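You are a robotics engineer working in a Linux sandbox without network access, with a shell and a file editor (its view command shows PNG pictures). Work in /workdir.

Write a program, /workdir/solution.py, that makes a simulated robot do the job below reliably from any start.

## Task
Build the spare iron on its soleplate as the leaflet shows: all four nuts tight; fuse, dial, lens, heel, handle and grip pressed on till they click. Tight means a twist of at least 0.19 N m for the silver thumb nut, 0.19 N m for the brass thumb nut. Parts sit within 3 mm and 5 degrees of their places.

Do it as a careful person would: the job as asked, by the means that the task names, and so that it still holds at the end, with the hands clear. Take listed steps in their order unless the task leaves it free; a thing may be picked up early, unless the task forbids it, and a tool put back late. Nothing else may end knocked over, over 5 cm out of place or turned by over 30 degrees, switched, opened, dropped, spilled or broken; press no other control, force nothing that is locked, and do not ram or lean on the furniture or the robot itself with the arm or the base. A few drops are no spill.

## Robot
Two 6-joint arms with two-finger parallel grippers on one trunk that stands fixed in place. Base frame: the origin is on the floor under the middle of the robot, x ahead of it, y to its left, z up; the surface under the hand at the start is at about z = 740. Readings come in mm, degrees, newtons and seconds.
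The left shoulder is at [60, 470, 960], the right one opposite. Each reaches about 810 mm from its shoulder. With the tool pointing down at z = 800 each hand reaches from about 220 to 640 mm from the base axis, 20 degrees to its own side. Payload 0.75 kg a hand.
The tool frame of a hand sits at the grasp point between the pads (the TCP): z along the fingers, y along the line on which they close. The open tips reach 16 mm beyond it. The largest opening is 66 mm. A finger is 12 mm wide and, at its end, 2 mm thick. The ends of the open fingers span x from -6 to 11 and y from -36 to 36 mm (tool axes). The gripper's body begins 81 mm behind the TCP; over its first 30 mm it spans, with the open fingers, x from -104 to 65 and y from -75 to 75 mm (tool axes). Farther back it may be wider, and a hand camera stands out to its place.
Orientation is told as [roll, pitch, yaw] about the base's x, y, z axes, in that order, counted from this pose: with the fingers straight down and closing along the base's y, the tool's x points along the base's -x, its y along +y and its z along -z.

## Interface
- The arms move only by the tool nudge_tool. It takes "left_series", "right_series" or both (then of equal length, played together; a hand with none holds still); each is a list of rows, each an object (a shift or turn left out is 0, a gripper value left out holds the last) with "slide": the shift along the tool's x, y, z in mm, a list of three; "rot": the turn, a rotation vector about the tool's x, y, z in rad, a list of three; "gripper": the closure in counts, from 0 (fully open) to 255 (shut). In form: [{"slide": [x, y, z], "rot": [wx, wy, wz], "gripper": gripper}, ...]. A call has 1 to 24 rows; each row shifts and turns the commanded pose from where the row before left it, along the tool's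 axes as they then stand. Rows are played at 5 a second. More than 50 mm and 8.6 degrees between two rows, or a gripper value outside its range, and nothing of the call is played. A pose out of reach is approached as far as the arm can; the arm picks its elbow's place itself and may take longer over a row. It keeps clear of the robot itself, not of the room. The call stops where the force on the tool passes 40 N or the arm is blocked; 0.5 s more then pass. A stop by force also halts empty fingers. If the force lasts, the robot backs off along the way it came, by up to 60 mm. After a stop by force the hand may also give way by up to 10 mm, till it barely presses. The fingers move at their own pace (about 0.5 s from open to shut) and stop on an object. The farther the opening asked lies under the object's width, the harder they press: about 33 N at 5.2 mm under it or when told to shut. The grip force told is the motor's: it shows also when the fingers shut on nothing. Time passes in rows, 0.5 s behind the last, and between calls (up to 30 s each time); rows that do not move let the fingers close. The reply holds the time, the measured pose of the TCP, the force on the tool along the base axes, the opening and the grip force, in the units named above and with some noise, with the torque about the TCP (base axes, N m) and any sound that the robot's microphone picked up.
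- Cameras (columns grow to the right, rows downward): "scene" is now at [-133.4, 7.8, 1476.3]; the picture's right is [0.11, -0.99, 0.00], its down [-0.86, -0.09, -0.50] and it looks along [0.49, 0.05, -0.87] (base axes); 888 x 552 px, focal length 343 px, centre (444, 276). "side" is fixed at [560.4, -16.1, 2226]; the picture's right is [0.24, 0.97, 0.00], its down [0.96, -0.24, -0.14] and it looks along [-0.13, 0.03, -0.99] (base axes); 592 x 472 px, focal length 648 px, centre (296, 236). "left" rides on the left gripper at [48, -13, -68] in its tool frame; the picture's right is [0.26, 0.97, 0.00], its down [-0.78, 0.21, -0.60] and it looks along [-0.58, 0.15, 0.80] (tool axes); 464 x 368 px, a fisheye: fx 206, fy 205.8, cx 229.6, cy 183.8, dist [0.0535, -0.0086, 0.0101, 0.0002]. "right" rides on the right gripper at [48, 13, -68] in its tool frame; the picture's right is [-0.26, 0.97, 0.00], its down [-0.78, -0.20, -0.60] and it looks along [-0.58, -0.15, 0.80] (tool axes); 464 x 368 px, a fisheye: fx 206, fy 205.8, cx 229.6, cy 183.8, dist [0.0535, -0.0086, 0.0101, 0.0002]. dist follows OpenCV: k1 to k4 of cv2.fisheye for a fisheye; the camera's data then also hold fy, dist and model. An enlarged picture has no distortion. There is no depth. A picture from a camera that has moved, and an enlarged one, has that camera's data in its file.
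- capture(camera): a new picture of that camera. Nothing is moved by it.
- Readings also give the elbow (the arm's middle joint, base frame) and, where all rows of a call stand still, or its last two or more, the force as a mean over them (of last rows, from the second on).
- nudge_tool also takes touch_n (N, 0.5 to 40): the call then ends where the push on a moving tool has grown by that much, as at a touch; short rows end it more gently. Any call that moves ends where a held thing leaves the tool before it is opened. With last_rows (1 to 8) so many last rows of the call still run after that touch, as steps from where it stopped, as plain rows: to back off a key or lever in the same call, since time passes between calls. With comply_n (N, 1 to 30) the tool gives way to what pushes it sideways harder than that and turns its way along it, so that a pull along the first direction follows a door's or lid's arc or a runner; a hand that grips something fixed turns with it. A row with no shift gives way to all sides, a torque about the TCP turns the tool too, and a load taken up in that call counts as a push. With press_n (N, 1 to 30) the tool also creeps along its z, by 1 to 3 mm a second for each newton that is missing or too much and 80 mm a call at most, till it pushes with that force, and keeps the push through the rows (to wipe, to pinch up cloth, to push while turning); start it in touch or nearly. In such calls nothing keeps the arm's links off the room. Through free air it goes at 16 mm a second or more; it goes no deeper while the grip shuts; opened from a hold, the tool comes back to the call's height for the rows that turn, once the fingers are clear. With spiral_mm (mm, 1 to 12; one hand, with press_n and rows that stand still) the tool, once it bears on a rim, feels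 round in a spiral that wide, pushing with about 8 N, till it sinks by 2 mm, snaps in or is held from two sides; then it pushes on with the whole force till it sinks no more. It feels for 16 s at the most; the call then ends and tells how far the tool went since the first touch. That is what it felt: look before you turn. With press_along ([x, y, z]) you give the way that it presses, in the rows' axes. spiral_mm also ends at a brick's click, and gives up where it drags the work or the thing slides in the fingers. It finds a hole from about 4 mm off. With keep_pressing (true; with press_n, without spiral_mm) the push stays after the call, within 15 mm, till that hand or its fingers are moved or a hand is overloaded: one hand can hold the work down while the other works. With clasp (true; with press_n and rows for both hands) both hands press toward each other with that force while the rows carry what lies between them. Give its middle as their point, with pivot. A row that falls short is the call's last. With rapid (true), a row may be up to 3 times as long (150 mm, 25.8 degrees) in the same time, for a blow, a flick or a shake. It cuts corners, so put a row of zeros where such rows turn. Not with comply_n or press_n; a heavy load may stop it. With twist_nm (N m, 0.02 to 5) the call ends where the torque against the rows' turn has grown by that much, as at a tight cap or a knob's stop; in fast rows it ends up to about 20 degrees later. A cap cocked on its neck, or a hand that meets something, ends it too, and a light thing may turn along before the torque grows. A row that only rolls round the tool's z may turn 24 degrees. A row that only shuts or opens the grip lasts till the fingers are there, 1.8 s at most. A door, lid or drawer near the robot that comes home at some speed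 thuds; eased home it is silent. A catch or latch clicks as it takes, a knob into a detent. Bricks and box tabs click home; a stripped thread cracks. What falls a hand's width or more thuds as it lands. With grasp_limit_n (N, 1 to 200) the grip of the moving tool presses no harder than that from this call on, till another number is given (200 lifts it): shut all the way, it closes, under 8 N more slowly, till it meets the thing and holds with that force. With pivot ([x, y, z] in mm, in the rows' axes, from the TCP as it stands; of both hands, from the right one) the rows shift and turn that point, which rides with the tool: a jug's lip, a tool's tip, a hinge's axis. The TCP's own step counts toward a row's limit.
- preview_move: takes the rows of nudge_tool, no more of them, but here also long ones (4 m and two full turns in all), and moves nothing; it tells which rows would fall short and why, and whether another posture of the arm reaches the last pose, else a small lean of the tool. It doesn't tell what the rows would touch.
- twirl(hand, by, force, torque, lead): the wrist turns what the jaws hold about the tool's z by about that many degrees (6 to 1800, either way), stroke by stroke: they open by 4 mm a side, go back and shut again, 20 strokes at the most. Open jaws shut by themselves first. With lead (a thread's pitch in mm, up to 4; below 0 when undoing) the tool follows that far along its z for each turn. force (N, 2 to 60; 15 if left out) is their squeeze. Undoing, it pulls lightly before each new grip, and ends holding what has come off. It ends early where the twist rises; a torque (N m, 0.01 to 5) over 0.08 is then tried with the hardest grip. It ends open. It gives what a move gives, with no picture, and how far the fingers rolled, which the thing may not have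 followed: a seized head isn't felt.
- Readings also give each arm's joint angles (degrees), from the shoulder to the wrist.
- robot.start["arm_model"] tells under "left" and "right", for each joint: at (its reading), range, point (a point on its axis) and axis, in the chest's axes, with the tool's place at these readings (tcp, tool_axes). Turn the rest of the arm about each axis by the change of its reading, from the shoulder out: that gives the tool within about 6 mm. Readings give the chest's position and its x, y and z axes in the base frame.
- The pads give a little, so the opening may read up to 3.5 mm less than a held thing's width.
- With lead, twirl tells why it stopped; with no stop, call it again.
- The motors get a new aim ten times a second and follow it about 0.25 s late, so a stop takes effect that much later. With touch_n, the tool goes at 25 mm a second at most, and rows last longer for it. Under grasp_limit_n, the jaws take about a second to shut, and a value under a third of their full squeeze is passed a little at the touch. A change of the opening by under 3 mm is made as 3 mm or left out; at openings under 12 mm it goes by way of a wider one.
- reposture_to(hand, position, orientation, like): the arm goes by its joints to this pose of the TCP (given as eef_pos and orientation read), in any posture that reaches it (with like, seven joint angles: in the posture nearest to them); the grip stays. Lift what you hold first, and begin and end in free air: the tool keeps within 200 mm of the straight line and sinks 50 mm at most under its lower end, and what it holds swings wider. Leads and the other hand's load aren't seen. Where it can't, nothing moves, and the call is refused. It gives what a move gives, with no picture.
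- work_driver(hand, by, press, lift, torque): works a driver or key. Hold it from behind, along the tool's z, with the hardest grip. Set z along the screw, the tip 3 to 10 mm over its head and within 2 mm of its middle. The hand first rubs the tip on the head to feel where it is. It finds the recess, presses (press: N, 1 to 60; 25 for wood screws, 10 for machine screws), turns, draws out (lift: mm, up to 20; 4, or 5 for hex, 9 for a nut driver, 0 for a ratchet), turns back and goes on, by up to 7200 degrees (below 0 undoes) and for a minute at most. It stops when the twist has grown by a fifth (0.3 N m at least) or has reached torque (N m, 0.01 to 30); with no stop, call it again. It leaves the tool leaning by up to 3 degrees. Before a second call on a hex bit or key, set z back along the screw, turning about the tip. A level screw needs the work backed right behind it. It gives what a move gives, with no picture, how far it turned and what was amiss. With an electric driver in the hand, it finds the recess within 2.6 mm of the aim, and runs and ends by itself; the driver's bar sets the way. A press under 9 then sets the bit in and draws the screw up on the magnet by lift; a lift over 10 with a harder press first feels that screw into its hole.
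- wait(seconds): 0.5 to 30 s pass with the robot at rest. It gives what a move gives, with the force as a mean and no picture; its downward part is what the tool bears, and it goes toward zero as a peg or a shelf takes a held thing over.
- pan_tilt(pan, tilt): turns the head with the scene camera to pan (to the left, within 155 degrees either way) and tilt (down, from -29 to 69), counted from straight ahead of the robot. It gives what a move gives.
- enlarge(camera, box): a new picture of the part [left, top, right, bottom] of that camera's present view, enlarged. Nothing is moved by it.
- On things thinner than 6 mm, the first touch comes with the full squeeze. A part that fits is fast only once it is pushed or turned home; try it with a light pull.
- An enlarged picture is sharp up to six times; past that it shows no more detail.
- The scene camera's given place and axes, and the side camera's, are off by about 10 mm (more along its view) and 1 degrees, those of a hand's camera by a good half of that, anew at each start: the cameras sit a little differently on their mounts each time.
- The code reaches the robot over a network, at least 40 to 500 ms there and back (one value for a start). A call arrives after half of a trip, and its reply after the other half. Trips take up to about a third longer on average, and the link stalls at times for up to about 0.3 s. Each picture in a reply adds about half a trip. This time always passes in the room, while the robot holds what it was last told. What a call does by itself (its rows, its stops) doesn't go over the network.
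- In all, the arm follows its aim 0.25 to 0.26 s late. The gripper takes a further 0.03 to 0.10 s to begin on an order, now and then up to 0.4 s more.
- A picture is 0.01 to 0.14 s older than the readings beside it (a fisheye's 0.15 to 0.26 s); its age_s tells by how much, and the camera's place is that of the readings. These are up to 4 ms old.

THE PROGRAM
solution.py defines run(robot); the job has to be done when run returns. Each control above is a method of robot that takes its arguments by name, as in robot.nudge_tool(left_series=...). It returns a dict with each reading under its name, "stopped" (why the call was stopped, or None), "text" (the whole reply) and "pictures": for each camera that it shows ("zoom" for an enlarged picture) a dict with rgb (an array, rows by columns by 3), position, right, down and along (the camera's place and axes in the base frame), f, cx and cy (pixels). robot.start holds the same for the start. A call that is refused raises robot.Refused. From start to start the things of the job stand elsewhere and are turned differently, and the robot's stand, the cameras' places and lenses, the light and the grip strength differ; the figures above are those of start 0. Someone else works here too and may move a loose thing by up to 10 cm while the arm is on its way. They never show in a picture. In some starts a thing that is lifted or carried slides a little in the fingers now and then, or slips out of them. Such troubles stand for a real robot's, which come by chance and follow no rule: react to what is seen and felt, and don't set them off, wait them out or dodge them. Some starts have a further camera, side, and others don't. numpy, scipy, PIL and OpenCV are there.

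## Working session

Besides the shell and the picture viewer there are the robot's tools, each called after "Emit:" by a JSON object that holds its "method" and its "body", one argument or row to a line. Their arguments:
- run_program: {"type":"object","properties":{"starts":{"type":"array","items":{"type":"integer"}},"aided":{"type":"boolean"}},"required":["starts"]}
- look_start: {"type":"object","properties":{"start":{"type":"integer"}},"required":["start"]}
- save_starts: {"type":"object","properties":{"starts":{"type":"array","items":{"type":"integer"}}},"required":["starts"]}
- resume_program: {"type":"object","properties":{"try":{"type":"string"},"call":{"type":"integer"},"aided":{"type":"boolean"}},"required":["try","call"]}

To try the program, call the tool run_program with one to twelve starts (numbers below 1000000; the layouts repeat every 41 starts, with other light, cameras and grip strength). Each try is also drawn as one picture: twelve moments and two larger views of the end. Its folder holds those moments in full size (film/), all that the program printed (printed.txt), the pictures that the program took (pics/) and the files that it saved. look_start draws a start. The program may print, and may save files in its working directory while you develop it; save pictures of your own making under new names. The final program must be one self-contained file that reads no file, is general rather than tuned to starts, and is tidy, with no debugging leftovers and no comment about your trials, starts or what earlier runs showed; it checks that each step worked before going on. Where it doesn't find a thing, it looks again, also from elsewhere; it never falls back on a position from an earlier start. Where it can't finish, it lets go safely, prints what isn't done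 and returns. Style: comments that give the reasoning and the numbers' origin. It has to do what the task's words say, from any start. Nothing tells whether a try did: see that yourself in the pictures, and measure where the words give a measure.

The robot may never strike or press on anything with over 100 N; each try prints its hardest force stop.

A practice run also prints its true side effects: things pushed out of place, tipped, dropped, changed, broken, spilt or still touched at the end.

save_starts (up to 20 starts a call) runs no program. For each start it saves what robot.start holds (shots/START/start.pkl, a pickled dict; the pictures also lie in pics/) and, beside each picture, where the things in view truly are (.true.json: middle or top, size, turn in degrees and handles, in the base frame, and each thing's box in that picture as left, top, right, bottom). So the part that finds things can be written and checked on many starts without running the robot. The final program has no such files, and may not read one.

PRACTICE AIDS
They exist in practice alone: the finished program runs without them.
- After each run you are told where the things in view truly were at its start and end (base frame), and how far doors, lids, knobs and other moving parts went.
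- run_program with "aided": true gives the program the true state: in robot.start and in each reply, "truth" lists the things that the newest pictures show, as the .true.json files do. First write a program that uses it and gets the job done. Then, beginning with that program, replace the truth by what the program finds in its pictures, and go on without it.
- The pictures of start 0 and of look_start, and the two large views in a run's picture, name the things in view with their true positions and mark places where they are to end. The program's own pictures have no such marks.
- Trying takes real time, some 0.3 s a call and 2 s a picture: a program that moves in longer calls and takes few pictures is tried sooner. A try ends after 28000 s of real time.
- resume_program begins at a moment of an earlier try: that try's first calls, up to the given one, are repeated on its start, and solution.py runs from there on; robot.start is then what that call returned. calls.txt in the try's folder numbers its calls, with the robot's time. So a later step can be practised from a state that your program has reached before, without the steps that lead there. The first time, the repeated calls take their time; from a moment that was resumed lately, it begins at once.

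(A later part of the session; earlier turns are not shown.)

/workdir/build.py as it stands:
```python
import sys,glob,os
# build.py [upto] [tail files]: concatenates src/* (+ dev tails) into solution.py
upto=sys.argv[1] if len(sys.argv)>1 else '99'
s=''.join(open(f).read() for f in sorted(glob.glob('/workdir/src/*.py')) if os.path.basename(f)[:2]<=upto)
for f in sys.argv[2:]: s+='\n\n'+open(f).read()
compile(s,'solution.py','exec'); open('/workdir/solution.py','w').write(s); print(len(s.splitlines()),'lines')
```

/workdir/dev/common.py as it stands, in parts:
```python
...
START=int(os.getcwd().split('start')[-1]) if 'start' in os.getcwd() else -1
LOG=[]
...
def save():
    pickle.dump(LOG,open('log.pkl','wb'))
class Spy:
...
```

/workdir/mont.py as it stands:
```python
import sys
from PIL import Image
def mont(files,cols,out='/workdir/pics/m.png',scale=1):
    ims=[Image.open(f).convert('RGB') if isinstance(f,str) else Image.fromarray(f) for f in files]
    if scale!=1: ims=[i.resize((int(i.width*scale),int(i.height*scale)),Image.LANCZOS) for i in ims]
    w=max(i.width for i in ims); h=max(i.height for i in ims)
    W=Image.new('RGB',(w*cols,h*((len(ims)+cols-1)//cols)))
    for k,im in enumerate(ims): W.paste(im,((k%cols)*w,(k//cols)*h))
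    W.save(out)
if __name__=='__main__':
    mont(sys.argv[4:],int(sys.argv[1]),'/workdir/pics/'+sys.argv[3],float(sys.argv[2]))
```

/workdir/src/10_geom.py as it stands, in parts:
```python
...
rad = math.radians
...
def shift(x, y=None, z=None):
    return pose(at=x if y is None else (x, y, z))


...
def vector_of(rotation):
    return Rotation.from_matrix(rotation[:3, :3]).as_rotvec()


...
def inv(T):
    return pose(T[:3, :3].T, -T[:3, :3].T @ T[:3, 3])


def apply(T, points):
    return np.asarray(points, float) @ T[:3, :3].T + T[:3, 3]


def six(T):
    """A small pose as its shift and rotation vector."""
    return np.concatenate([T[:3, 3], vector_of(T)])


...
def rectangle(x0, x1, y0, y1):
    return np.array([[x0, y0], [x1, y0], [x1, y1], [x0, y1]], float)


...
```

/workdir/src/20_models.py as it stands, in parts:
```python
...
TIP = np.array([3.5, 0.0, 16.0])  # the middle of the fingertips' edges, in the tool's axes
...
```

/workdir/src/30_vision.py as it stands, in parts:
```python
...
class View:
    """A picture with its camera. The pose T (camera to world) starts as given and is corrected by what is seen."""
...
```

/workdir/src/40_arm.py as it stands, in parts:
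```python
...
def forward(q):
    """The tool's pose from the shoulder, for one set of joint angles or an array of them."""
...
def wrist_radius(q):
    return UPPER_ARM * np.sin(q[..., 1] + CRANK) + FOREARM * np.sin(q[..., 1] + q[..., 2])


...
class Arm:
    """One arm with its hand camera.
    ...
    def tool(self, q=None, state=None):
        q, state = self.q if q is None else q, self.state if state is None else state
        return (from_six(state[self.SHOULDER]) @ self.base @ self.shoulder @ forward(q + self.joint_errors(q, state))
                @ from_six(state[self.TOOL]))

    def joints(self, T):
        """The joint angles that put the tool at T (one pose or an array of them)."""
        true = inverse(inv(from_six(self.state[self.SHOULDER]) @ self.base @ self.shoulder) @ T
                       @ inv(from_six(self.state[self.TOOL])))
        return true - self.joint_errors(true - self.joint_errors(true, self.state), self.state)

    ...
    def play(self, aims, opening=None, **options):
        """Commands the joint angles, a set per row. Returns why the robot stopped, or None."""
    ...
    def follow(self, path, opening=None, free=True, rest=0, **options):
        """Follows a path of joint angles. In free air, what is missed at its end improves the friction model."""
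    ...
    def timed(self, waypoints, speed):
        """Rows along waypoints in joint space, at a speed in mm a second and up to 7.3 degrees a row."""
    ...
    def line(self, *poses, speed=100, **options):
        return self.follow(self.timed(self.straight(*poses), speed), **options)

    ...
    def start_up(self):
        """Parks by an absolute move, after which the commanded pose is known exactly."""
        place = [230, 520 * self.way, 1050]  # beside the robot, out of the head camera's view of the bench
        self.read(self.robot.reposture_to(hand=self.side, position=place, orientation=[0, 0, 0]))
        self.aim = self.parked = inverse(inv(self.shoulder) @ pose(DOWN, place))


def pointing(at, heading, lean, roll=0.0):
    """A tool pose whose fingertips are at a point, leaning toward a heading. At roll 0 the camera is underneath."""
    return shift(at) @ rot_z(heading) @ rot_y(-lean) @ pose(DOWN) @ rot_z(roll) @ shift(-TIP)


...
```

View /workdir/pics/n16.png

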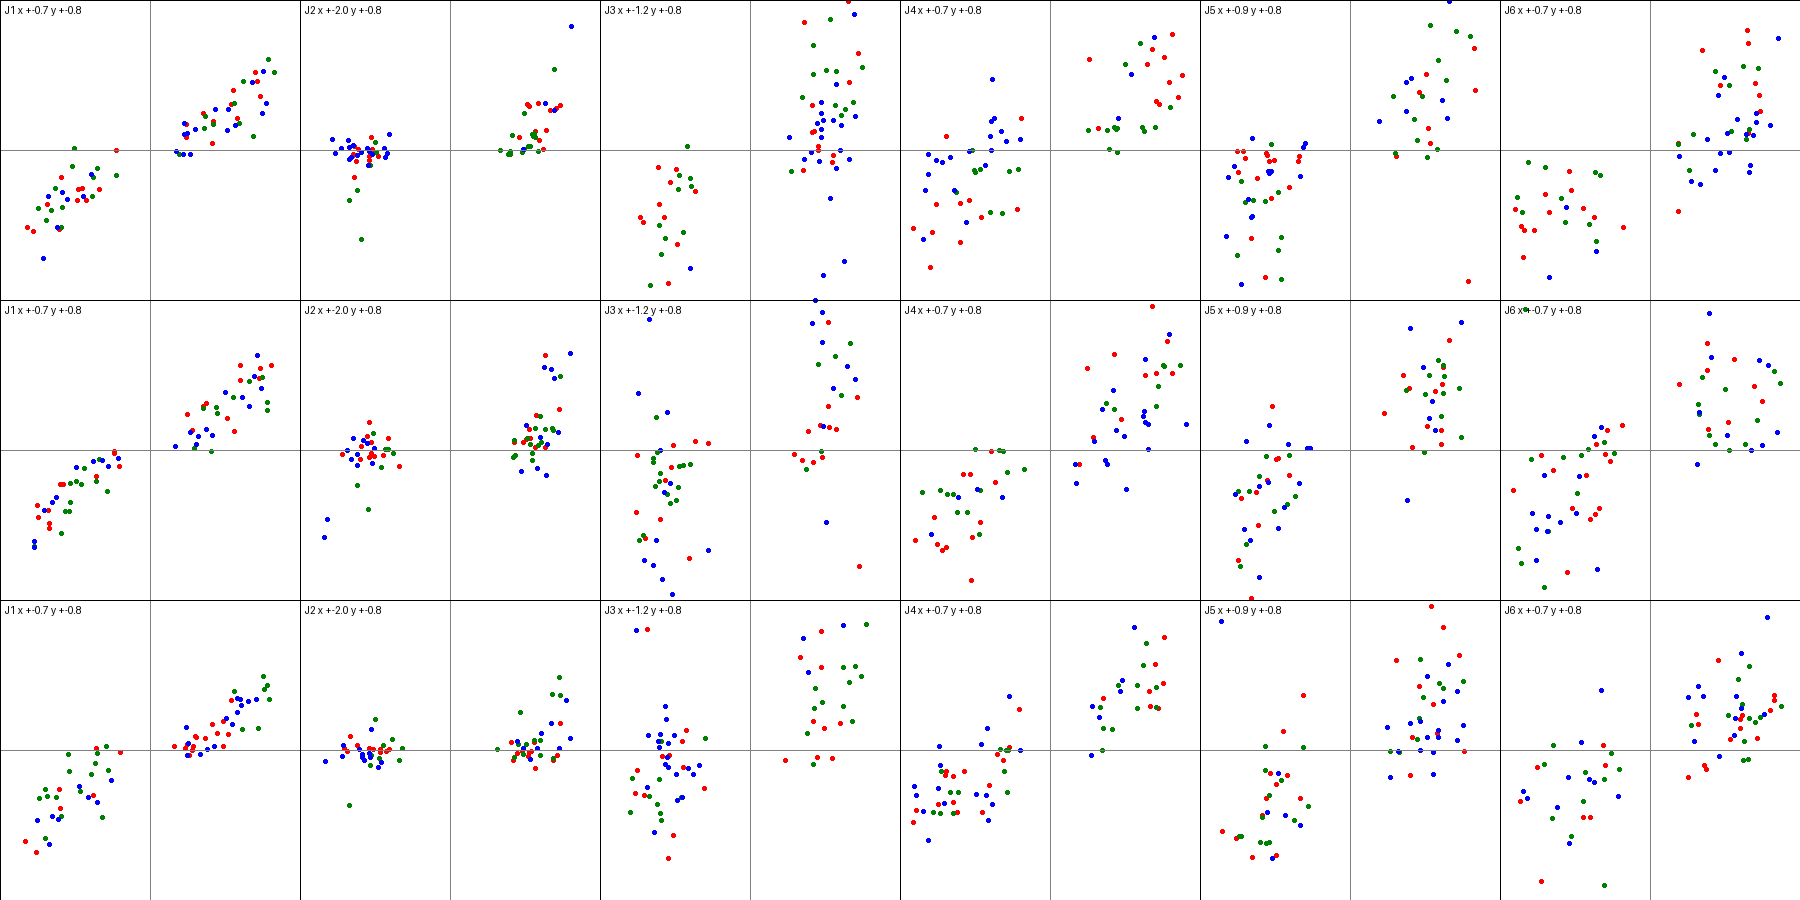

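```bash
cd /workdir/dev; export OMP_NUM_THREADS=1 OPENBLAS_NUM_THREADS=1; cat > b6.py <<'E'
from dv import *
import re
for s in range(3):
    side=['left','right'][s%2]
    L=pickle.load(open('/workdir/runs/012_start%d/log.pkl'%s,'rb'))
    J={}
    for l in open('/workdir/runs/012_start%d/spy.txt'%s):
        m=re.search(r'clock: ([\d.]+)',l); k=re.search(side+r'_joint angles: \[([^\]]*)\]',l)
        if m and k:
            a=np.array(eval(k.group(1)))[[0,1,3,4,5,6]]; J[round(float(m.group(1)),1)]=a
    D=[];X=[];Y=[];prev=None;X2=[]
    for e in L:
        a=J[round(e['t'],1)].copy()
        q=np.degrees(e['q'])
        sg=np.array([-1 if side=='left' else 1,1,1,1,1,1]); 
        D.append(np.abs(a)-np.abs(q))
        if e['tag']=='pulse':
            X.append(np.degrees(e['aim']-e['goal'])); Y.append(np.degrees(e['q']-e['goal'])); X2.append(np.degrees(prev['aim']-prev['q']))
        prev=e
    print('IK vs told',np.mean(D,0),np.std(D,0))
    X=np.array(X);Y=np.array(Y);X2=np.array(X2)
    A=np.c_[X,X2,np.ones(len(X))]
    c=np.linalg.lstsq(A,Y,rcond=None)[0]; print(c.T); print('res',(Y-A@c).std(0),'of',Y.std(0))
E
python3 b6.py
```

```text
IK vs told [ 0.    0.12 -0.15 -0.02  0.08  0.01] [0.03 0.05 0.08 0.06 0.06 0.07]
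[[ 0.65 -0.01 -0.02  0.02 -0.02 -0.03 -0.27  0.02  0.02 -0.08 -0.03 -0.05 -0.01]
 [ 0.08  0.09 -0.03 -0.01 -0.05  0.05 -0.18 -0.03  0.02 -0.05 -0.06 -0.03  0.12]
 [-0.14  0.01  0.56  0.12  0.11  0.01  0.8   0.06 -0.25  0.07  0.09 -0.16  0.12]
 [-0.02  0.01 -0.02  0.61  0.04  0.09  0.57 -0.09  0.06  0.18  0.01  0.2  -0.04]
 [ 0.13 -0.01 -0.14 -0.02  0.55  0.06 -0.63 -0.03  0.19 -0.08 -0.01  0.12  0.07]
 [ 0.1  -0.01  0.01  0.08 -0.1   0.65 -0.22  0.07 -0.13 -0.11 -0.   -0.18 -0.04]]
res [0.08 0.11 0.2  0.14 0.2  0.18] of [0.26 0.15 0.41 0.29 0.38 0.34]
IK vs told [ 0.01  0.11 -0.14 -0.02  0.07  0.02] [0.03 0.04 0.08 0.06 0.07 0.07]
[[ 0.67 -0.01 -0.01  0.03  0.02  0.02  0.02 -0.03 -0.   -0.14  0.05 -0.1  -0.06]
 [ 0.1   0.09 -0.01  0.07 -0.05 -0.03 -0.01  0.03  0.04  0.13  0.06 -0.18  0.19]
 [-0.19  0.04  0.47 -0.08 -0.05  0.02 -0.23 -0.05 -0.14  0.23 -0.04  0.6   0.14]
 [-0.1   0.04 -0.    0.7   0.    0.05  0.07  0.07  0.07  0.17  0.17 -0.11  0.15]
 [ 0.11 -0.05 -0.06  0.06  0.6   0.03 -0.1  -0.01  0.06 -0.05  0.12 -0.18 -0.04]
 [ 0.08 -0.07 -0.02  0.02  0.03  0.63 -0.18 -0.03 -0.04 -0.53 -0.09 -0.12 -0.14]]
res [0.08 0.13 0.27 0.15 0.2  0.18] of [0.27 0.17 0.43 0.33 0.37 0.33]
IK vs told [ 0.    0.11 -0.14 -0.02  0.07  0.01] [0.04 0.05 0.08 0.06 0.06 0.07]
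[[ 0.56 -0.01  0.02  0.03 -0.01  0.01  0.04 -0.02  0.05  0.01  0.02 -0.08 -0.05]
 [ 0.07  0.04 -0.04  0.02  0.01 -0.02 -0.    0.03  0.01  0.09  0.02  0.12  0.09]
 [-0.05  0.04  0.36 -0.07  0.03 -0.15 -0.01  0.01 -0.07 -0.07  0.02 -0.1   0.25]
 [-0.05 -0.03  0.01  0.6  -0.   -0.07 -0.21  0.03 -0.02 -0.04 -0.08  0.11  0.07]
 [-0.01 -0.05 -0.    0.03  0.58  0.12 -0.02 -0.    0.14 -0.08  0.15  0.12 -0.03]
 [-0.03 -0.02 -0.01 -0.03  0.05  0.58  0.12 -0.04  0.07 -0.1   0.16 -0.03 -0.09]]
res [0.09 0.08 0.21 0.12 0.18 0.19] of [0.23 0.1  0.33 0.28 0.32 0.29]
```

```bash
cd /workdir/dev; export OMP_NUM_THREADS=1 OPENBLAS_NUM_THREADS=1; cat > b7.py <<'E'
from dv import *
L=pickle.load(open('/workdir/runs/012_start0/log.pkl','rb'))
q0=L[0]['goal']
for e in L[:30]:
    print('%-6s'%e['tag'],'aim',np.degrees(e['aim']-q0),' q',np.degrees(e['q']-q0),' xyz',forward(e['q'])[:3,3]-forward(q0)[:3,3])
E
python3 b7.py; sed -n 1,12p /workdir/runs/012_start0/printed.txt
```

```text
go     aim [-0.13 -0.48 -0.8  -0.17 -0.33 -0.17]  q [ 0.03 -0.4   0.55  0.04 -0.35 -0.27]  xyz [-0.47  0.97  1.23]
pulse  aim [ 0.53 -0.42  0.71 -0.51 -0.7  -0.75]  q [ 0.39 -0.16  0.65 -0.41 -0.38 -0.5 ]  xyz [ 1.03  3.47 -1.87]
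pulse  aim [ 0.77 -2.7  -0.43  0.15 -1.02 -0.04]  q [ 0.64 -0.1   0.35 -0.04 -0.85  0.07]  xyz [5.43 4.07 0.13]
relax  aim [ 0.64 -1.59  0.   -0.04 -0.9   0.07]  q [ 0.67 -0.12  0.27  0.01 -0.66  0.14]  xyz [5.63 4.57 0.53]
wait   aim [ 0.64 -1.59  0.   -0.04 -0.9   0.07]  q [ 0.66 -0.2   0.36  0.02 -0.66  0.12]  xyz [5.33 4.67 0.83]
pulse  aim [ 0.95 -0.5   0.51 -0.4  -0.24 -0.25]  q [ 0.81 -0.14  0.59 -0.47 -0.54  0.01]  xyz [ 4.53  6.07 -1.47]
pulse  aim [ 0.57 -0.45 -0.44 -0.96 -0.18  0.14]  q [ 0.6   0.11  0.23 -0.4  -0.24 -0.32]  xyz [ 3.43  4.27 -2.27]
relax  aim [ 0.6  -1.39 -0.12 -0.4  -0.29 -0.32]  q [ 0.57  0.11  0.14 -0.45 -0.04 -0.23]  xyz [ 3.03  4.07 -1.97]
wait   aim [ 0.6  -1.39 -0.12 -0.4  -0.29 -0.32]  q [ 0.59  0.13  0.12 -0.38 -0.04 -0.17]  xyz [ 3.33  4.27 -2.07]
pulse  aim [ 0.76 -2.44  0.63 -0.7   0.66 -0.54]  q [ 0.65  0.1   0.63 -0.74  0.27 -0.39]  xyz [ 0.73  6.47 -5.57]
pulse  aim [ 0.32 -2.62  1.07 -0.17 -0.08  0.12]  q [ 0.38  0.1   0.99 -0.12  0.21 -0.1 ]  xyz [-1.37  6.57 -7.87]
relax  aim [ 0.38 -1.39  0.64 -0.12  0.16 -0.1 ]  q [ 0.36  0.09  1.06  0.03  0.14 -0.23]  xyz [-1.37  6.77 -8.17]
wait   aim [ 0.38 -1.39  0.64 -0.12  0.16 -0.1 ]  q [ 0.37  0.09  0.98 -0.2   0.23 -0.14]  xyz [-1.57  6.37 -7.77]
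pulse  aim [ 0.89  0.02  0.    0.28  0.92 -0.45]  q [ 0.66  0.32  0.81  0.34  0.77 -0.45]  xyz [ 0.53 10.27 -9.87]
pulse  aim [ 0.23  0.11 -0.39  0.2   0.05 -0.32]  q [ 0.23  0.42  0.43  0.51  0.65 -0.42]  xyz [-0.77  5.87 -8.27]
relax  aim [ 0.23 -1.08  0.08  0.51  0.6  -0.42]  q [ 0.21  0.43  0.39  0.59  0.78 -0.59]  xyz [-0.97  5.97 -8.37]
wait   aim [ 0.23 -1.08  0.08  0.51  0.6  -0.42]  q [ 0.22  0.43  0.39  0.66  0.77 -0.55]  xyz [-0.77  6.17 -8.37]
pulse  aim [ 0.47 -2.09 -0.55  0.11  1.18 -0.3 ]  q [ 0.41  0.44  0.28  0.04  1.18 -0.01]  xyz [-0.97  7.07 -8.37]
pulse  aim [ 0.07 -2.3  -0.51  0.57  0.63  0.48]  q [0.2  0.38 0.06 0.53 1.15 0.34]  xyz [-0.77  5.47 -6.27]
relax  aim [ 0.2  -1.11 -0.29  0.53  1.1   0.34]  q [ 0.18  0.43 -0.11  0.62  1.16  0.35]  xyz [-0.27  4.97 -5.77]
wait   aim [ 0.2  -1.11 -0.29  0.53  1.1   0.34]  q [ 0.21  0.44 -0.19  0.38  1.23  0.45]  xyz [-0.37  4.67 -5.47]
pulse  aim [ 0.05 -2.   -1.19 -0.04  0.55 -0.09]  q [ 0.21  0.41 -0.9   0.1   1.19  0.02]  xyz [ 1.73  1.67 -0.37]
pulse  aim [-0.34 -2.37 -0.59 -0.54  0.5   0.48]  q [-0.23  0.39 -0.97 -0.32  1.18  0.11]  xyz [-1.97 -2.63  0.33]
relax  aim [-0.23 -1.11 -1.32 -0.32  1.13  0.11]  q [-0.26  0.36 -0.95 -0.38  1.2   0.03]  xyz [-2.37 -2.93  0.53]
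wait   aim [-0.23 -1.11 -1.32 -0.32  1.13  0.11]  q [-0.26  0.34 -0.98 -0.38  1.24  0.03]  xyz [-2.37 -2.93  0.83]
pulse  aim [ 0.13 -0.02 -0.77 -0.75  0.83 -0.57]  q [ 0.06  0.44 -0.98 -0.65  1.04 -0.38]  xyz [-0.07 -1.33  0.13]
pulse  aim [-0.36  0.19 -0.54 -0.8   0.49  0.08]  q [-0.09  0.44 -0.19 -0.96  0.36  0.26]  xyz [-2.87 -1.83 -3.97]
relax  aim [-0.09 -1.05 -0.54 -0.96  0.31  0.26]  q [-0.11  0.43 -0.09 -1.16  0.37  0.48]  xyz [-3.67 -1.93 -4.57]
wait   aim [-0.09 -1.05 -0.54 -0.96  0.31  0.26]  q [-0.09  0.4  -0.04 -1.17  0.36  0.5 ]  xyz [-3.67 -1.73 -4.47]
pulse  aim [-0.57 -2.17  0.04 -0.95  0.59 -0.08]  q [-0.38  0.34  0.64 -1.06  0.33  0.08]  xyz [-7.87 -1.53 -8.27]
```

```bash
cd /workdir; cat start0/pics/000_left.json; python3 - <<'E'
import pickle
d=pickle.load(open('/workdir/shots/0/start.pkl','rb'))
p=d['pictures']['left']; print({k:v for k,v in p.items() if k!='rgb'})
print({k:v for k,v in d.items() if k not in('pictures','text','arm_model')})
E
```

```text
{"position": [291.6, 89.5, 1077.7], "right": [-0.2562, 0.9665, 0.0107], "down": [0.7796, 0.2001, 0.5935], "along": [0.5714, 0.1604, -0.8048], "f": 206.0, "cx": 229.6, "cy": 183.8, "fy": 205.8, "dist": [0.0535, -0.0086, 0.0101, 0.0002], "model": "fisheye", "age_s": 0.225}{'position': array([ 291.6,   89.5, 1077.7]), 'right': array([-0.2562,  0.9665,  0.0107]), 'down': array([0.7796, 0.2001, 0.5935]), 'along': array([ 0.5714,  0.1604, -0.8048]), 'f': 206.0, 'cx': 229.6, 'cy': 183.8, 'fy': 205.8, 'dist': array([ 0.0535, -0.0086,  0.0101,  0.0002]), 'model': 'fisheye', 'age_s': 0.225}
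{'stopped': None, 'clock': 0.0, 'left_eef_pos': [338.7, 103.6, 1009.8], 'left_orientation': [0.6, 0.4, 0.0], 'left_force': [-0.3, 0.2, 0.2], 'left_torque': [0.01, 0.03, -0.02], 'left_width': 65.9, 'left_finger_force': 0.1, 'left_joint angles': [52.8, 21.0, 0.0, 70.7, 0.0, 89.0, 52.7], 'left_elbow': [158.8, 339.9, 1219.0], 'right_eef_pos': [321.8, -147.3, 1052.8], 'right_orientation': [-0.5, 0.4, 0.1], 'right_force': [-0.5, -0.3, 0.5], 'right_torque': [0.0, 0.0, -0.05], 'right_width': 65.9, 'right_finger_force': 0.1, 'right_joint angles': [50.9, 11.5, 0.0, 76.6, 0.0, 92.6, 50.8], 'right_elbow': [133.9, -378.0, 1242.2], 'chest position': [-0.1, -0.1, 960.0], 'chest axes': [[1.0, 0.0, 0.0], [0.0, 1.0, 0.0], [0.0, 0.0, 1.0]], 'head pan, tilt': [6.1, 60.2]}
```

```bash
cd /workdir; cat > dev/e7.py <<'E'
def run(robot):
    try: test(Spy(robot))
    finally: save()
def test(robot):
    arms=[Arm(robot,s) for s in ('left','right')]
    for a in arms: a.start_up()
    a=arms[START%2]
    def rec(tag,**k): LOG.append(dict(tag=tag,q=a.q.copy(),aim=a.aim.copy(),t=a.reply['clock'],force=a.force.copy(),torque=a.torque.copy(),J=a.reply[a.side+'_joint angles'],**k))
    P,h,lean=(((500,40*a.way,150),-45*a.way,28),((450,330*a.way,150),-20*a.way,0),((560,0,150),-70*a.way,38))[START%3]
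    T=pointing(P,rad(h),rad(lean)); q0=a.joints(T)
    sag=np.radians([0,-0.2-0.0025*wrist_radius(q0),-0.35,0,-0.05,0])
    a.play(a.timed([a.q,q0+sag],200)); rec('go')
    for k in range(6):
        a.play([a.aim]); p=robot.capture(camera=a.side)['pictures'][a.side]; rec('zero',cam=View(p).T)
    up=a.joints(shift(0,0,30)@T); lo=a.joints(shift(0,0,-8)@T)
    for k in range(6):
        a.play([(q0+up)/2+sag,up+sag]); rec('up'); a.play([(q0+up)/2+sag,q0+sag]); rec('down'); a.play([lo+sag]); rec('low')
    a.play([up+sag]); a.play([(q0+up)/2+sag,q0+sag]); base=a.q+sag; a.play([base]); rec('base')
    for j,st in ((0,.06),(4,.1),(3,.08),(2,.15),(1,.3)):
        for k in list(range(1,9))+list(range(7,-9,-1))+list(range(-7,1)):
            a.play([base+np.eye(6)[j]*rad(st)*k]); rec('stair',j=j,k=k)
E
python3 build.py 99 dev/common.py dev/e7.py
```

```text
1151 lines
```

Emit:
{"method": "run_program", "body": {
  "starts": [0,1,2],
  "aided": true
}}

```text
start 0: the program ran to its end; ended at 154 s after 196 calls; force stops 0; side effects: none; picture: runs/013_start0/film.png
truly, at the start (base frame, mm): brown heating element middle [402.0, 399.0, 758.0], turned -90.0 degrees; white insulating plate middle [490.0, 399.0, 758.0], turned -90.0 degrees; black pressure plate middle [616.0, 468.0, 758.0], turned -137.0 degrees; white spacer middle [342.0, 298.0, 756.0], turned -132.0 degrees; white spacer middle [432.0, 243.0, 756.0], turned 146.0 degrees; blue thermostat middle [650.0, 353.0, 760.0], turned 104.0 degrees; white terminal block middle [598.0, 235.0, 758.0], turned -96.0 degrees; teal skirt middle [560.0, -228.0, 760.0], turned -90.0 degrees; cream hood middle [424.0, -225.0, 767.0], turned -90.0 degrees; silver thumb nut middle [426.0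, 520.0, 745.0], turned -102.0 degrees; silver thumb nut middle [478.0, 209.0, 753.0], turned 37.0 degrees; red fuse middle [687.0, 290.0, 747.0], turned 23.0 degrees; brass thumb nut middle [317.0, -348.0, 753.0], turned 31.0 degrees; brass thumb nut middle [308.0, -255.0, 753.0], turned -27.0 degrees; heat dial middle [470.0, -380.0, 754.0], turned -90.0 degrees; orange lamp lens middle [394.0, -403.0, 754.0], turned -134.0 degrees
truly, at the end (base frame, mm): brown heating element middle [402.0, 399.0, 758.0], turned -90.0 degrees; white insulating plate middle [490.0, 399.0, 758.0], turned -90.0 degrees; black pressure plate middle [616.0, 468.0, 758.0], turned -137.0 degrees; white spacer middle [342.0, 298.0, 756.0], turned -132.0 degrees; white spacer middle [432.0, 243.0, 756.0], turned 146.0 degrees; blue thermostat middle [650.0, 353.0, 760.0], turned 104.0 degrees; white terminal block middle [598.0, 235.0, 758.0], turned -96.0 degrees; teal skirt middle [560.0, -228.0, 760.0], turned -90.0 degrees; cream hood middle [424.0, -225.0, 767.0], turned -90.0 degrees; silver thumb nut middle [426.0, 520.0, 745.0], turned -102.0 degrees; silver thumb nut middle [478.0, 209.0, 753.0], turned 37.0 degrees; red fuse middle [687.0, 290.0, 747.0], turned 23.0 degrees; brass thumb nut middle [317.0, -348.0, 753.0], turned 31.0 degrees; brass thumb nut middle [308.0, -255.0, 753.0], turned -27.0 degrees; heat dial middle [470.0, -380.0, 754.0], turned -90.0 degrees; orange lamp lens middle [394.0, -403.0, 754.0], turned -134.0 degrees

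start 1: the program ran to its end; ended at 183 s after 196 calls; force stops 0; side effects: none; picture: runs/013_start1/film.png
truly, at the start (base frame, mm): brown heating element middle [402.0, 449.0, 758.0], turned -90.0 degrees; white insulating plate middle [490.0, 449.0, 758.0], turned -90.0 degrees; black pressure plate middle [638.0, 454.0, 757.0], turned 145.0 degrees; white spacer middle [402.0, 559.0, 747.0], turned 3.0 degrees; white spacer middle [456.0, 295.0, 756.0], turned -37.0 degrees; blue thermostat middle [578.0, 340.0, 768.0], turned -90.0 degrees; white terminal block middle [528.0, 283.0, 758.0], turned -172.0 degrees; teal skirt middle [574.0, -158.0, 760.0], turned 88.0 degrees; cream hood middle [424.0, -175.0, 767.0], turned -90.0 degrees; silver thumb nut middle [333.0, 317.0, 753.0], turned 126.0 degrees; silver thumb nut middle [399.0, 286.0, 753.0], turned 115.0 degrees; red fuse middle [508.0, 340.0, 755.0], turned -90.0 degrees; brass thumb nut middle [298.0, -373.0, 750.0], turned -92.0 degrees; brass thumb nut middle [307.0, -253.0, 753.0], turned 174.0 degrees; heat dial middle [470.0, -330.0, 754.0], turned -90.0 degrees; orange lamp lens middle [371.0, -315.0, 754.0], turned -67.0 degrees
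truly, at the end (base frame, mm): brown heating element middle [402.0, 449.0, 758.0], turned -90.0 degrees; white insulating plate middle [490.0, 449.0, 758.0], turned -90.0 degrees; black pressure plate middle [638.0, 454.0, 757.0], turned 145.0 degrees; white spacer middle [402.0, 559.0, 747.0], turned 3.0 degrees; white spacer middle [456.0, 295.0, 756.0], turned -37.0 degrees; blue thermostat middle [578.0, 340.0, 768.0], turned -90.0 degrees; white terminal block middle [528.0, 283.0, 758.0], turned -172.0 degrees; teal skirt middle [574.0, -158.0, 760.0], turned 88.0 degrees; cream hood middle [424.0, -175.0, 767.0], turned -90.0 degrees; silver thumb nut middle [333.0, 317.0, 753.0], turned 126.0 degrees; silver thumb nut middle [399.0, 286.0, 753.0], turned 115.0 degrees; red fuse middle [508.0, 340.0, 755.0], turned -90.0 degrees; brass thumb nut middle [298.0, -373.0, 750.0], turned -92.0 degrees; brass thumb nut middle [307.0, -253.0, 753.0], turned 174.0 degrees; heat dial middle [470.0, -330.0, 754.0], turned -90.0 degrees; orange lamp lens middle [371.0, -315.0, 754.0], turned -67.0 degrees

start 2: the program ran to its end; ended at 154 s after 196 calls; force stops 0; side effects: none; picture: runs/013_start2/film.png
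truly, at the start (base frame, mm): brown heating element middle [452.0, 349.0, 758.0], turned -90.0 degrees; white insulating plate middle [540.0, 349.0, 758.0], turned -90.0 degrees; black pressure plate middle [725.0, 379.0, 747.0], turned 80.0 degrees; white spacer middle [478.0, 218.0, 756.0], turned -111.0 degrees; white spacer middle [377.0, 151.0, 756.0], turned 100.0 degrees; blue thermostat middle [607.0, 282.0, 768.0], turned -72.0 degrees; white terminal block middle [647.0, 188.0, 758.0], turned -94.0 degrees; teal skirt middle [610.0, -278.0, 760.0], turned -90.0 degrees; cream hood middle [474.0, -275.0, 767.0], turned -90.0 degrees; silver thumb nut middle [435.0, 240.0, 753.0], turned -90.0 degrees; silver thumb nut middle [491.0, 142.0, 752.0], turned -177.0 degrees; red fuse middle [616.0, 474.0, 747.0], turned -123.0 degrees; brass thumb nut middle [375.0, -380.0, 753.0], turned -90.0 degrees; brass thumb nut middle [353.0, -424.0, 753.0], turned 132.0 degrees; heat dial middle [538.0, -419.0, 754.0], turned 97.0 degrees; orange lamp lens middle [448.0, -463.0, 754.0], turned -87.0 degrees
truly, at the end (base frame, mm): brown heating element middle [452.0, 349.0, 758.0], turned -90.0 degrees; white insulating plate middle [540.0, 349.0, 758.0], turned -90.0 degrees; black pressure plate middle [725.0, 379.0, 747.0], turned 80.0 degrees; white spacer middle [478.0, 218.0, 756.0], turned -111.0 degrees; white spacer middle [377.0, 151.0, 756.0], turned 100.0 degrees; blue thermostat middle [607.0, 282.0, 768.0], turned -72.0 degrees; white terminal block middle [647.0, 188.0, 758.0], turned -94.0 degrees; teal skirt middle [610.0, -278.0, 760.0], turned -90.0 degrees; cream hood middle [474.0, -275.0, 767.0], turned -90.0 degrees; silver thumb nut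 middle [435.0, 240.0, 753.0], turned -90.0 degrees; silver thumb nut middle [491.0, 142.0, 752.0], turned -177.0 degrees; red fuse middle [616.0, 474.0, 747.0], turned -123.0 degrees; brass thumb nut middle [375.0, -380.0, 753.0], turned -90.0 degrees; brass thumb nut middle [353.0, -424.0, 753.0], turned 132.0 degrees; heat dial middle [538.0, -419.0, 754.0], turned 97.0 degrees; orange lamp lens middle [448.0, -463.0, 754.0], turned -87.0 degrees
```

```bash
cd /workdir/dev; export OMP_NUM_THREADS=1 OPENBLAS_NUM_THREADS=1; cat > b8.py <<'E'
from dv import *
import PIL.ImageDraw as ID
W=320; img=Image.new('RGB',(5*W,3*W),'white'); d=ID.Draw(img)
col=['black','gray','red','green','blue','orange']
for s in range(3):
    L=pickle.load(open('/workdir/runs/013_start%d/log.pkl'%s,'rb'))
    for tag in ('zero','up','down','low'):
        E=[e for e in L if e['tag']==tag]; Q=np.degrees([e['q']-e['aim'] for e in E]); P=np.array([forward(e['q'])[:3,3]-forward(e['aim'])[:3,3] for e in E])
        print(s,tag,'q-aim',Q[1:].mean(0),'sd',Q[1:].std(0),'xyz',P[1:].mean(0),'sd',P[1:].std(0))
    E=[e for e in L if e['tag']=='zero']
    print('cam vs reading',np.array([six(inv(forward(e['q']))@inv(shift(60,470*(1-2*(s%2)),960))@e['cam']) for e in E]).std(0)*[1,1,1,57,57,57])
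    b=[e for e in L if e['tag']=='base'][0]
    for n,j in enumerate((0,1,2,3,4)):
        E=[e for e in L if e['tag']=='stair' and e['j']==j]; sc=[.6,2.6,1.3,.8,.9][j]; qb=np.mean([e['q'] for e in E],0)
        pts=lambda y:[(n*W+6+i*(W-12)/32,s*W+W/2-v/sc*W/2) for i,v in enumerate(y)]
        d.line(pts([np.degrees(e['aim'][j]-b['aim'][j]) for e in E]),fill='pink',width=3)
        for i in range(6): d.line(pts([np.degrees(e['q'][i]-(b['q'][i] if i==j else qb[i])) for e in E]),fill=col[i],width=2 if i==j else 1)
        d.rectangle([n*W,s*W,n*W+W,s*W+W],outline='black'); d.text((n*W+4,s*W+4),'J%d +-%.1f'%(j+1,sc),fill='black')
img.save('/workdir/pics/p1.png')
E
python3 b8.py
```

```text
0 zero q-aim [ 0.15  0.39  0.74  0.16  0.32 -0.16] sd [0.02 0.04 0.07 0.01 0.06 0.03] xyz [-1.79  4.59 -9.71] sd [0.1  0.33 0.08]
0 up q-aim [-0.01  2.66  0.87  0.18 -0.14 -0.34] sd [0.01 0.04 0.14 0.03 0.12 0.07] xyz [ -2.72   3.18 -34.07] sd [0.33 0.35 0.59]
0 down q-aim [ 0.02  1.04 -0.11  0.18  0.48 -0.38] sd [0.01 0.03 0.26 0.   0.09 0.01] xyz [ -0.79   1.67 -11.21] sd [0.67 0.74 1.62]
0 low q-aim [ 0.02  0.54  0.01  0.18  0.4  -0.37] sd [0.01 0.   0.24 0.   0.09 0.01] xyz [-0.76  1.68 -6.52] sd [0.62 0.64 1.51]
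cam vs reading [0.07 0.13 0.07 0.02 0.02 0.01]
1 zero q-aim [ 0.09  0.19  0.85  0.   -0.12  0.11] sd [0.01 0.03 0.06 0.   0.05 0.04] xyz [-4.43 -0.91 -5.57] sd [0.38 0.17 0.1 ]
1 up q-aim [ 0.07  2.25  0.87 -0.   -0.38  0.09] sd [0.05 0.13 0.23 0.   0.12 0.01] xyz [ -4.09  -0.92 -20.74] sd [0.79 0.34 0.5 ]
1 down q-aim [ 0.07  0.32 -0.2   0.    0.24  0.09] sd [0.06 0.03 0.16 0.   0.11 0.02] xyz [-0.19  0.53 -1.43] sd [0.36 0.58 0.63]
1 low q-aim [ 0.06  0.2  -0.14  0.    0.24  0.1 ] sd [0.05 0.07 0.14 0.   0.16 0.02] xyz [-0.37  0.34 -0.82] sd [0.32 0.35 0.54]
cam vs reading [0.19 0.15 0.06 0.03 0.03 0.03]
2 zero q-aim [ 0.31  0.48  0.64  0.25  0.3  -0.12] sd [0.01 0.04 0.05 0.01 0.   0.01] xyz [  0.11   4.93 -11.06] sd [0.04 0.14 0.17]
2 up q-aim [ 0.06  1.62  1.19 -0.01 -0.36  0.09] sd [0.03 0.03 0.49 0.07 0.19 0.12] xyz [ -1.5    2.4  -26.96] sd [0.7  0.67 3.07]
2 down q-aim [ 0.06  0.85  0.03  0.41  0.3  -0.39] sd [0.03 0.04 0.26 0.09 0.1  0.16] xyz [ -0.27   2.15 -11.28] sd [0.42 0.35 1.44]
2 low q-aim [ 0.07  0.47  0.11  0.37  0.23 -0.33] sd [0.03 0.03 0.17 0.08 0.08 0.09] xyz [-0.16  2.07 -7.2 ] sd [0.15 0.31 0.93]
cam vs reading [0.07 0.07 0.03 0.   0.01 0.  ]
```

View /workdir/pics/p1.png

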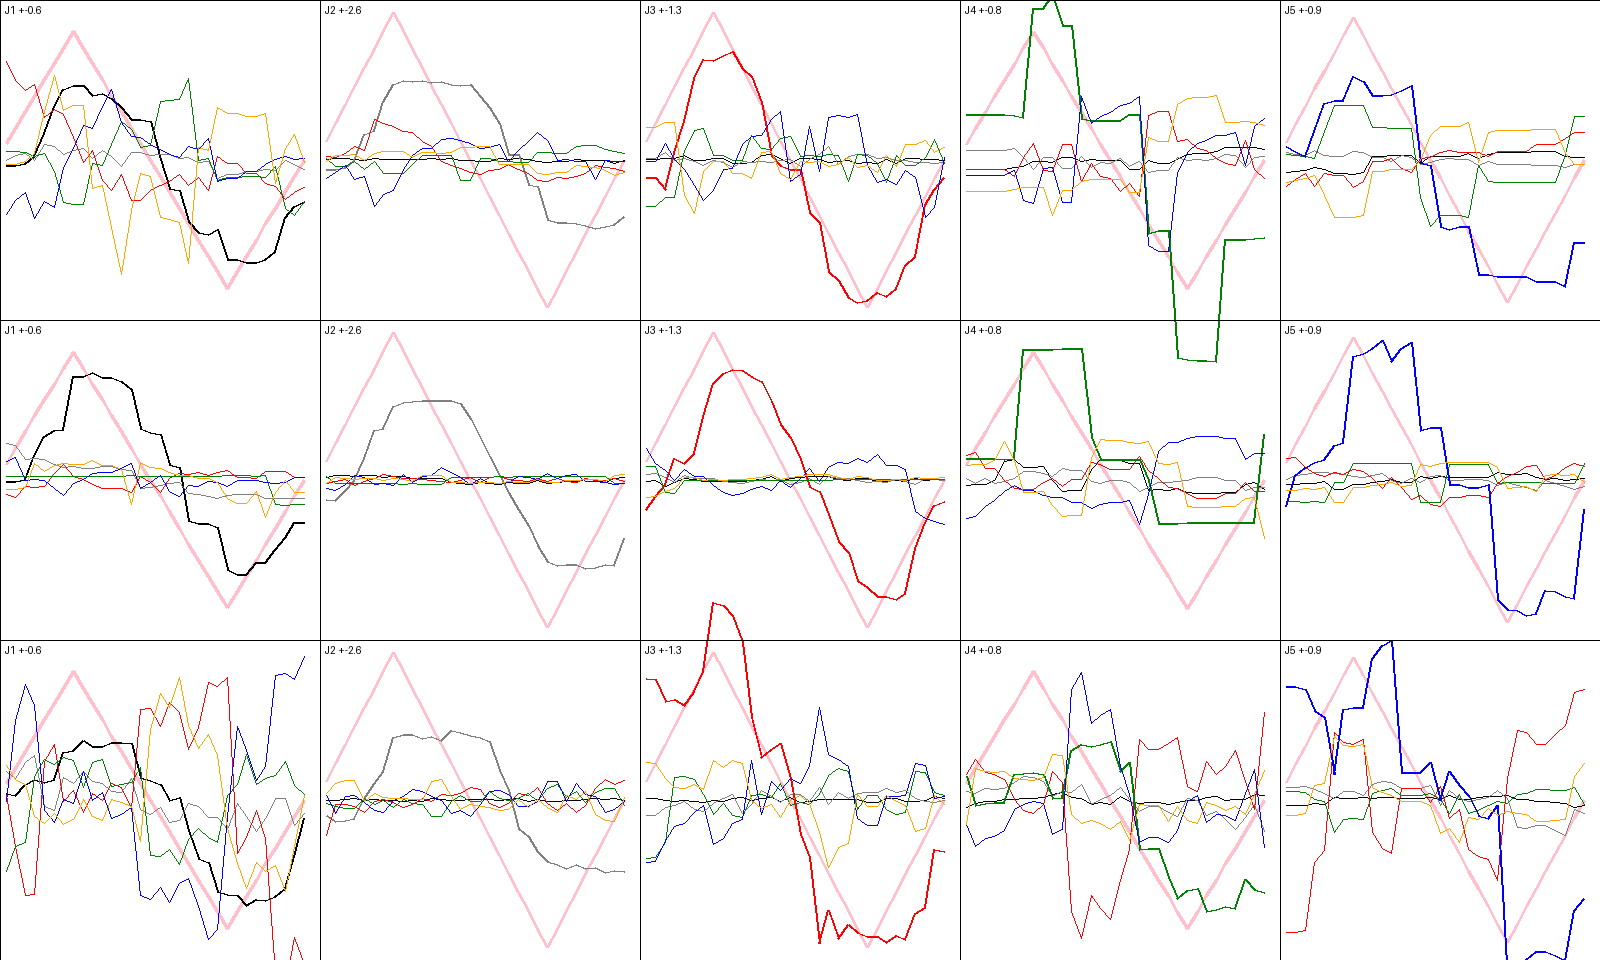

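```bash
cd /workdir
cat > dev/e8.py <<'E'
def run(robot):
    try: test(Spy(robot))
    finally: save()
def test(robot):
    arms=[Arm(robot,s) for s in ('left','right')]
    for a in arms: a.start_up()
    a=arms[START%2]; rng=np.random.default_rng(START)
    P,h,lean=(((500,40*a.way,130),-45*a.way,28),((450,330*a.way,130),-20*a.way,0),((560,0,130),-70*a.way,38))[START%3]
    T0=pointing(P,rad(h),rad(lean))
    def bands(q):
        r=wrist_radius(q); return np.radians([0,-0.2-0.0025*r,-0.35,0,-0.05,0]),np.radians([0.14,0.42+0.0014*r,0.35,0.17,0.25,0.17])
    a.follow(a.timed([a.q,a.joints(shift(0,0,30)@T0)],200),free=False)
    for rep in range(3):
      for S in range(7):
        T=shift(*rng.normal(0,10,2),0)@T0
        a.line(shift(0,0,25)@T,speed=100,free=False); a.line(T,speed=60,free=False)
        off=np.zeros(3); sign=a.moving.copy()
        for k in range(10):
            G=shift(0,0,-2*k)@T; qg=a.joints(G); sag,fr=bands(qg); e=qg-a.q
            if S==0: aims=[qg+sag+fr*np.sign(e)]
            if S==1: aims=[qg+sag+fr*np.clip(e/rad(.15),-1,1)]
            if S in(2,5): aims=[a.joints(shift(off)@G)+sag+fr*np.clip(e/rad(.25),-1,1)]
            if S in(3,6): aims=[a.joints(shift(off)@G)+sag+fr*np.array([0,1,0,0,0,0])]
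            if S==4: aims=[qg+sag+fr*np.clip(e/rad(.15),-1,1)]
            if S in(4,5,6): aims=[aims[0]+np.array([0,0,0,0,0,rad(1.6)*(-1)**k]),aims[0]]
            a.play(aims)
            err=apply(G,TIP)-apply(a.tool(),TIP)
            off+=(0.4 if S in(2,5) else 0.8)*err
            LOG.append(dict(S=S,k=k,rep=rep,err=err,rot=vector_of(G@inv(a.tool())),q=a.q.copy(),qg=qg,aim=a.aim.copy(),force=a.force.copy(),torque=a.torque.copy()))
E
python3 build.py 99 dev/common.py dev/e8.py
cat > dev/b9.py <<'E'
from dv import *
run=sys.argv[1]
for f in sorted(glob.glob('/workdir/runs/%s_start*/log.pkl'%run)):
    L=pickle.load(open(f,'rb')); out=[]
    for S in sorted({e['S'] for e in L}):
        E=np.array([e['err'] for e in L if e['S']==S and e['k']>=3]); R=np.degrees([e['rot'] for e in L if e['S']==S and e['k']>=3]); h=np.hypot(E[:,0],E[:,1])
        out.append('S%d %.2f/%.1f z%+.1f~%.1f r%.1f'%(S,np.sqrt((h**2).mean()),h.max(),E[:,2].mean(),E[:,2].std(),np.sqrt((R**2).sum(1).mean())))
    print(f.split('/')[-2],' | '.join(out))
E
```

```text
1159 lines
```

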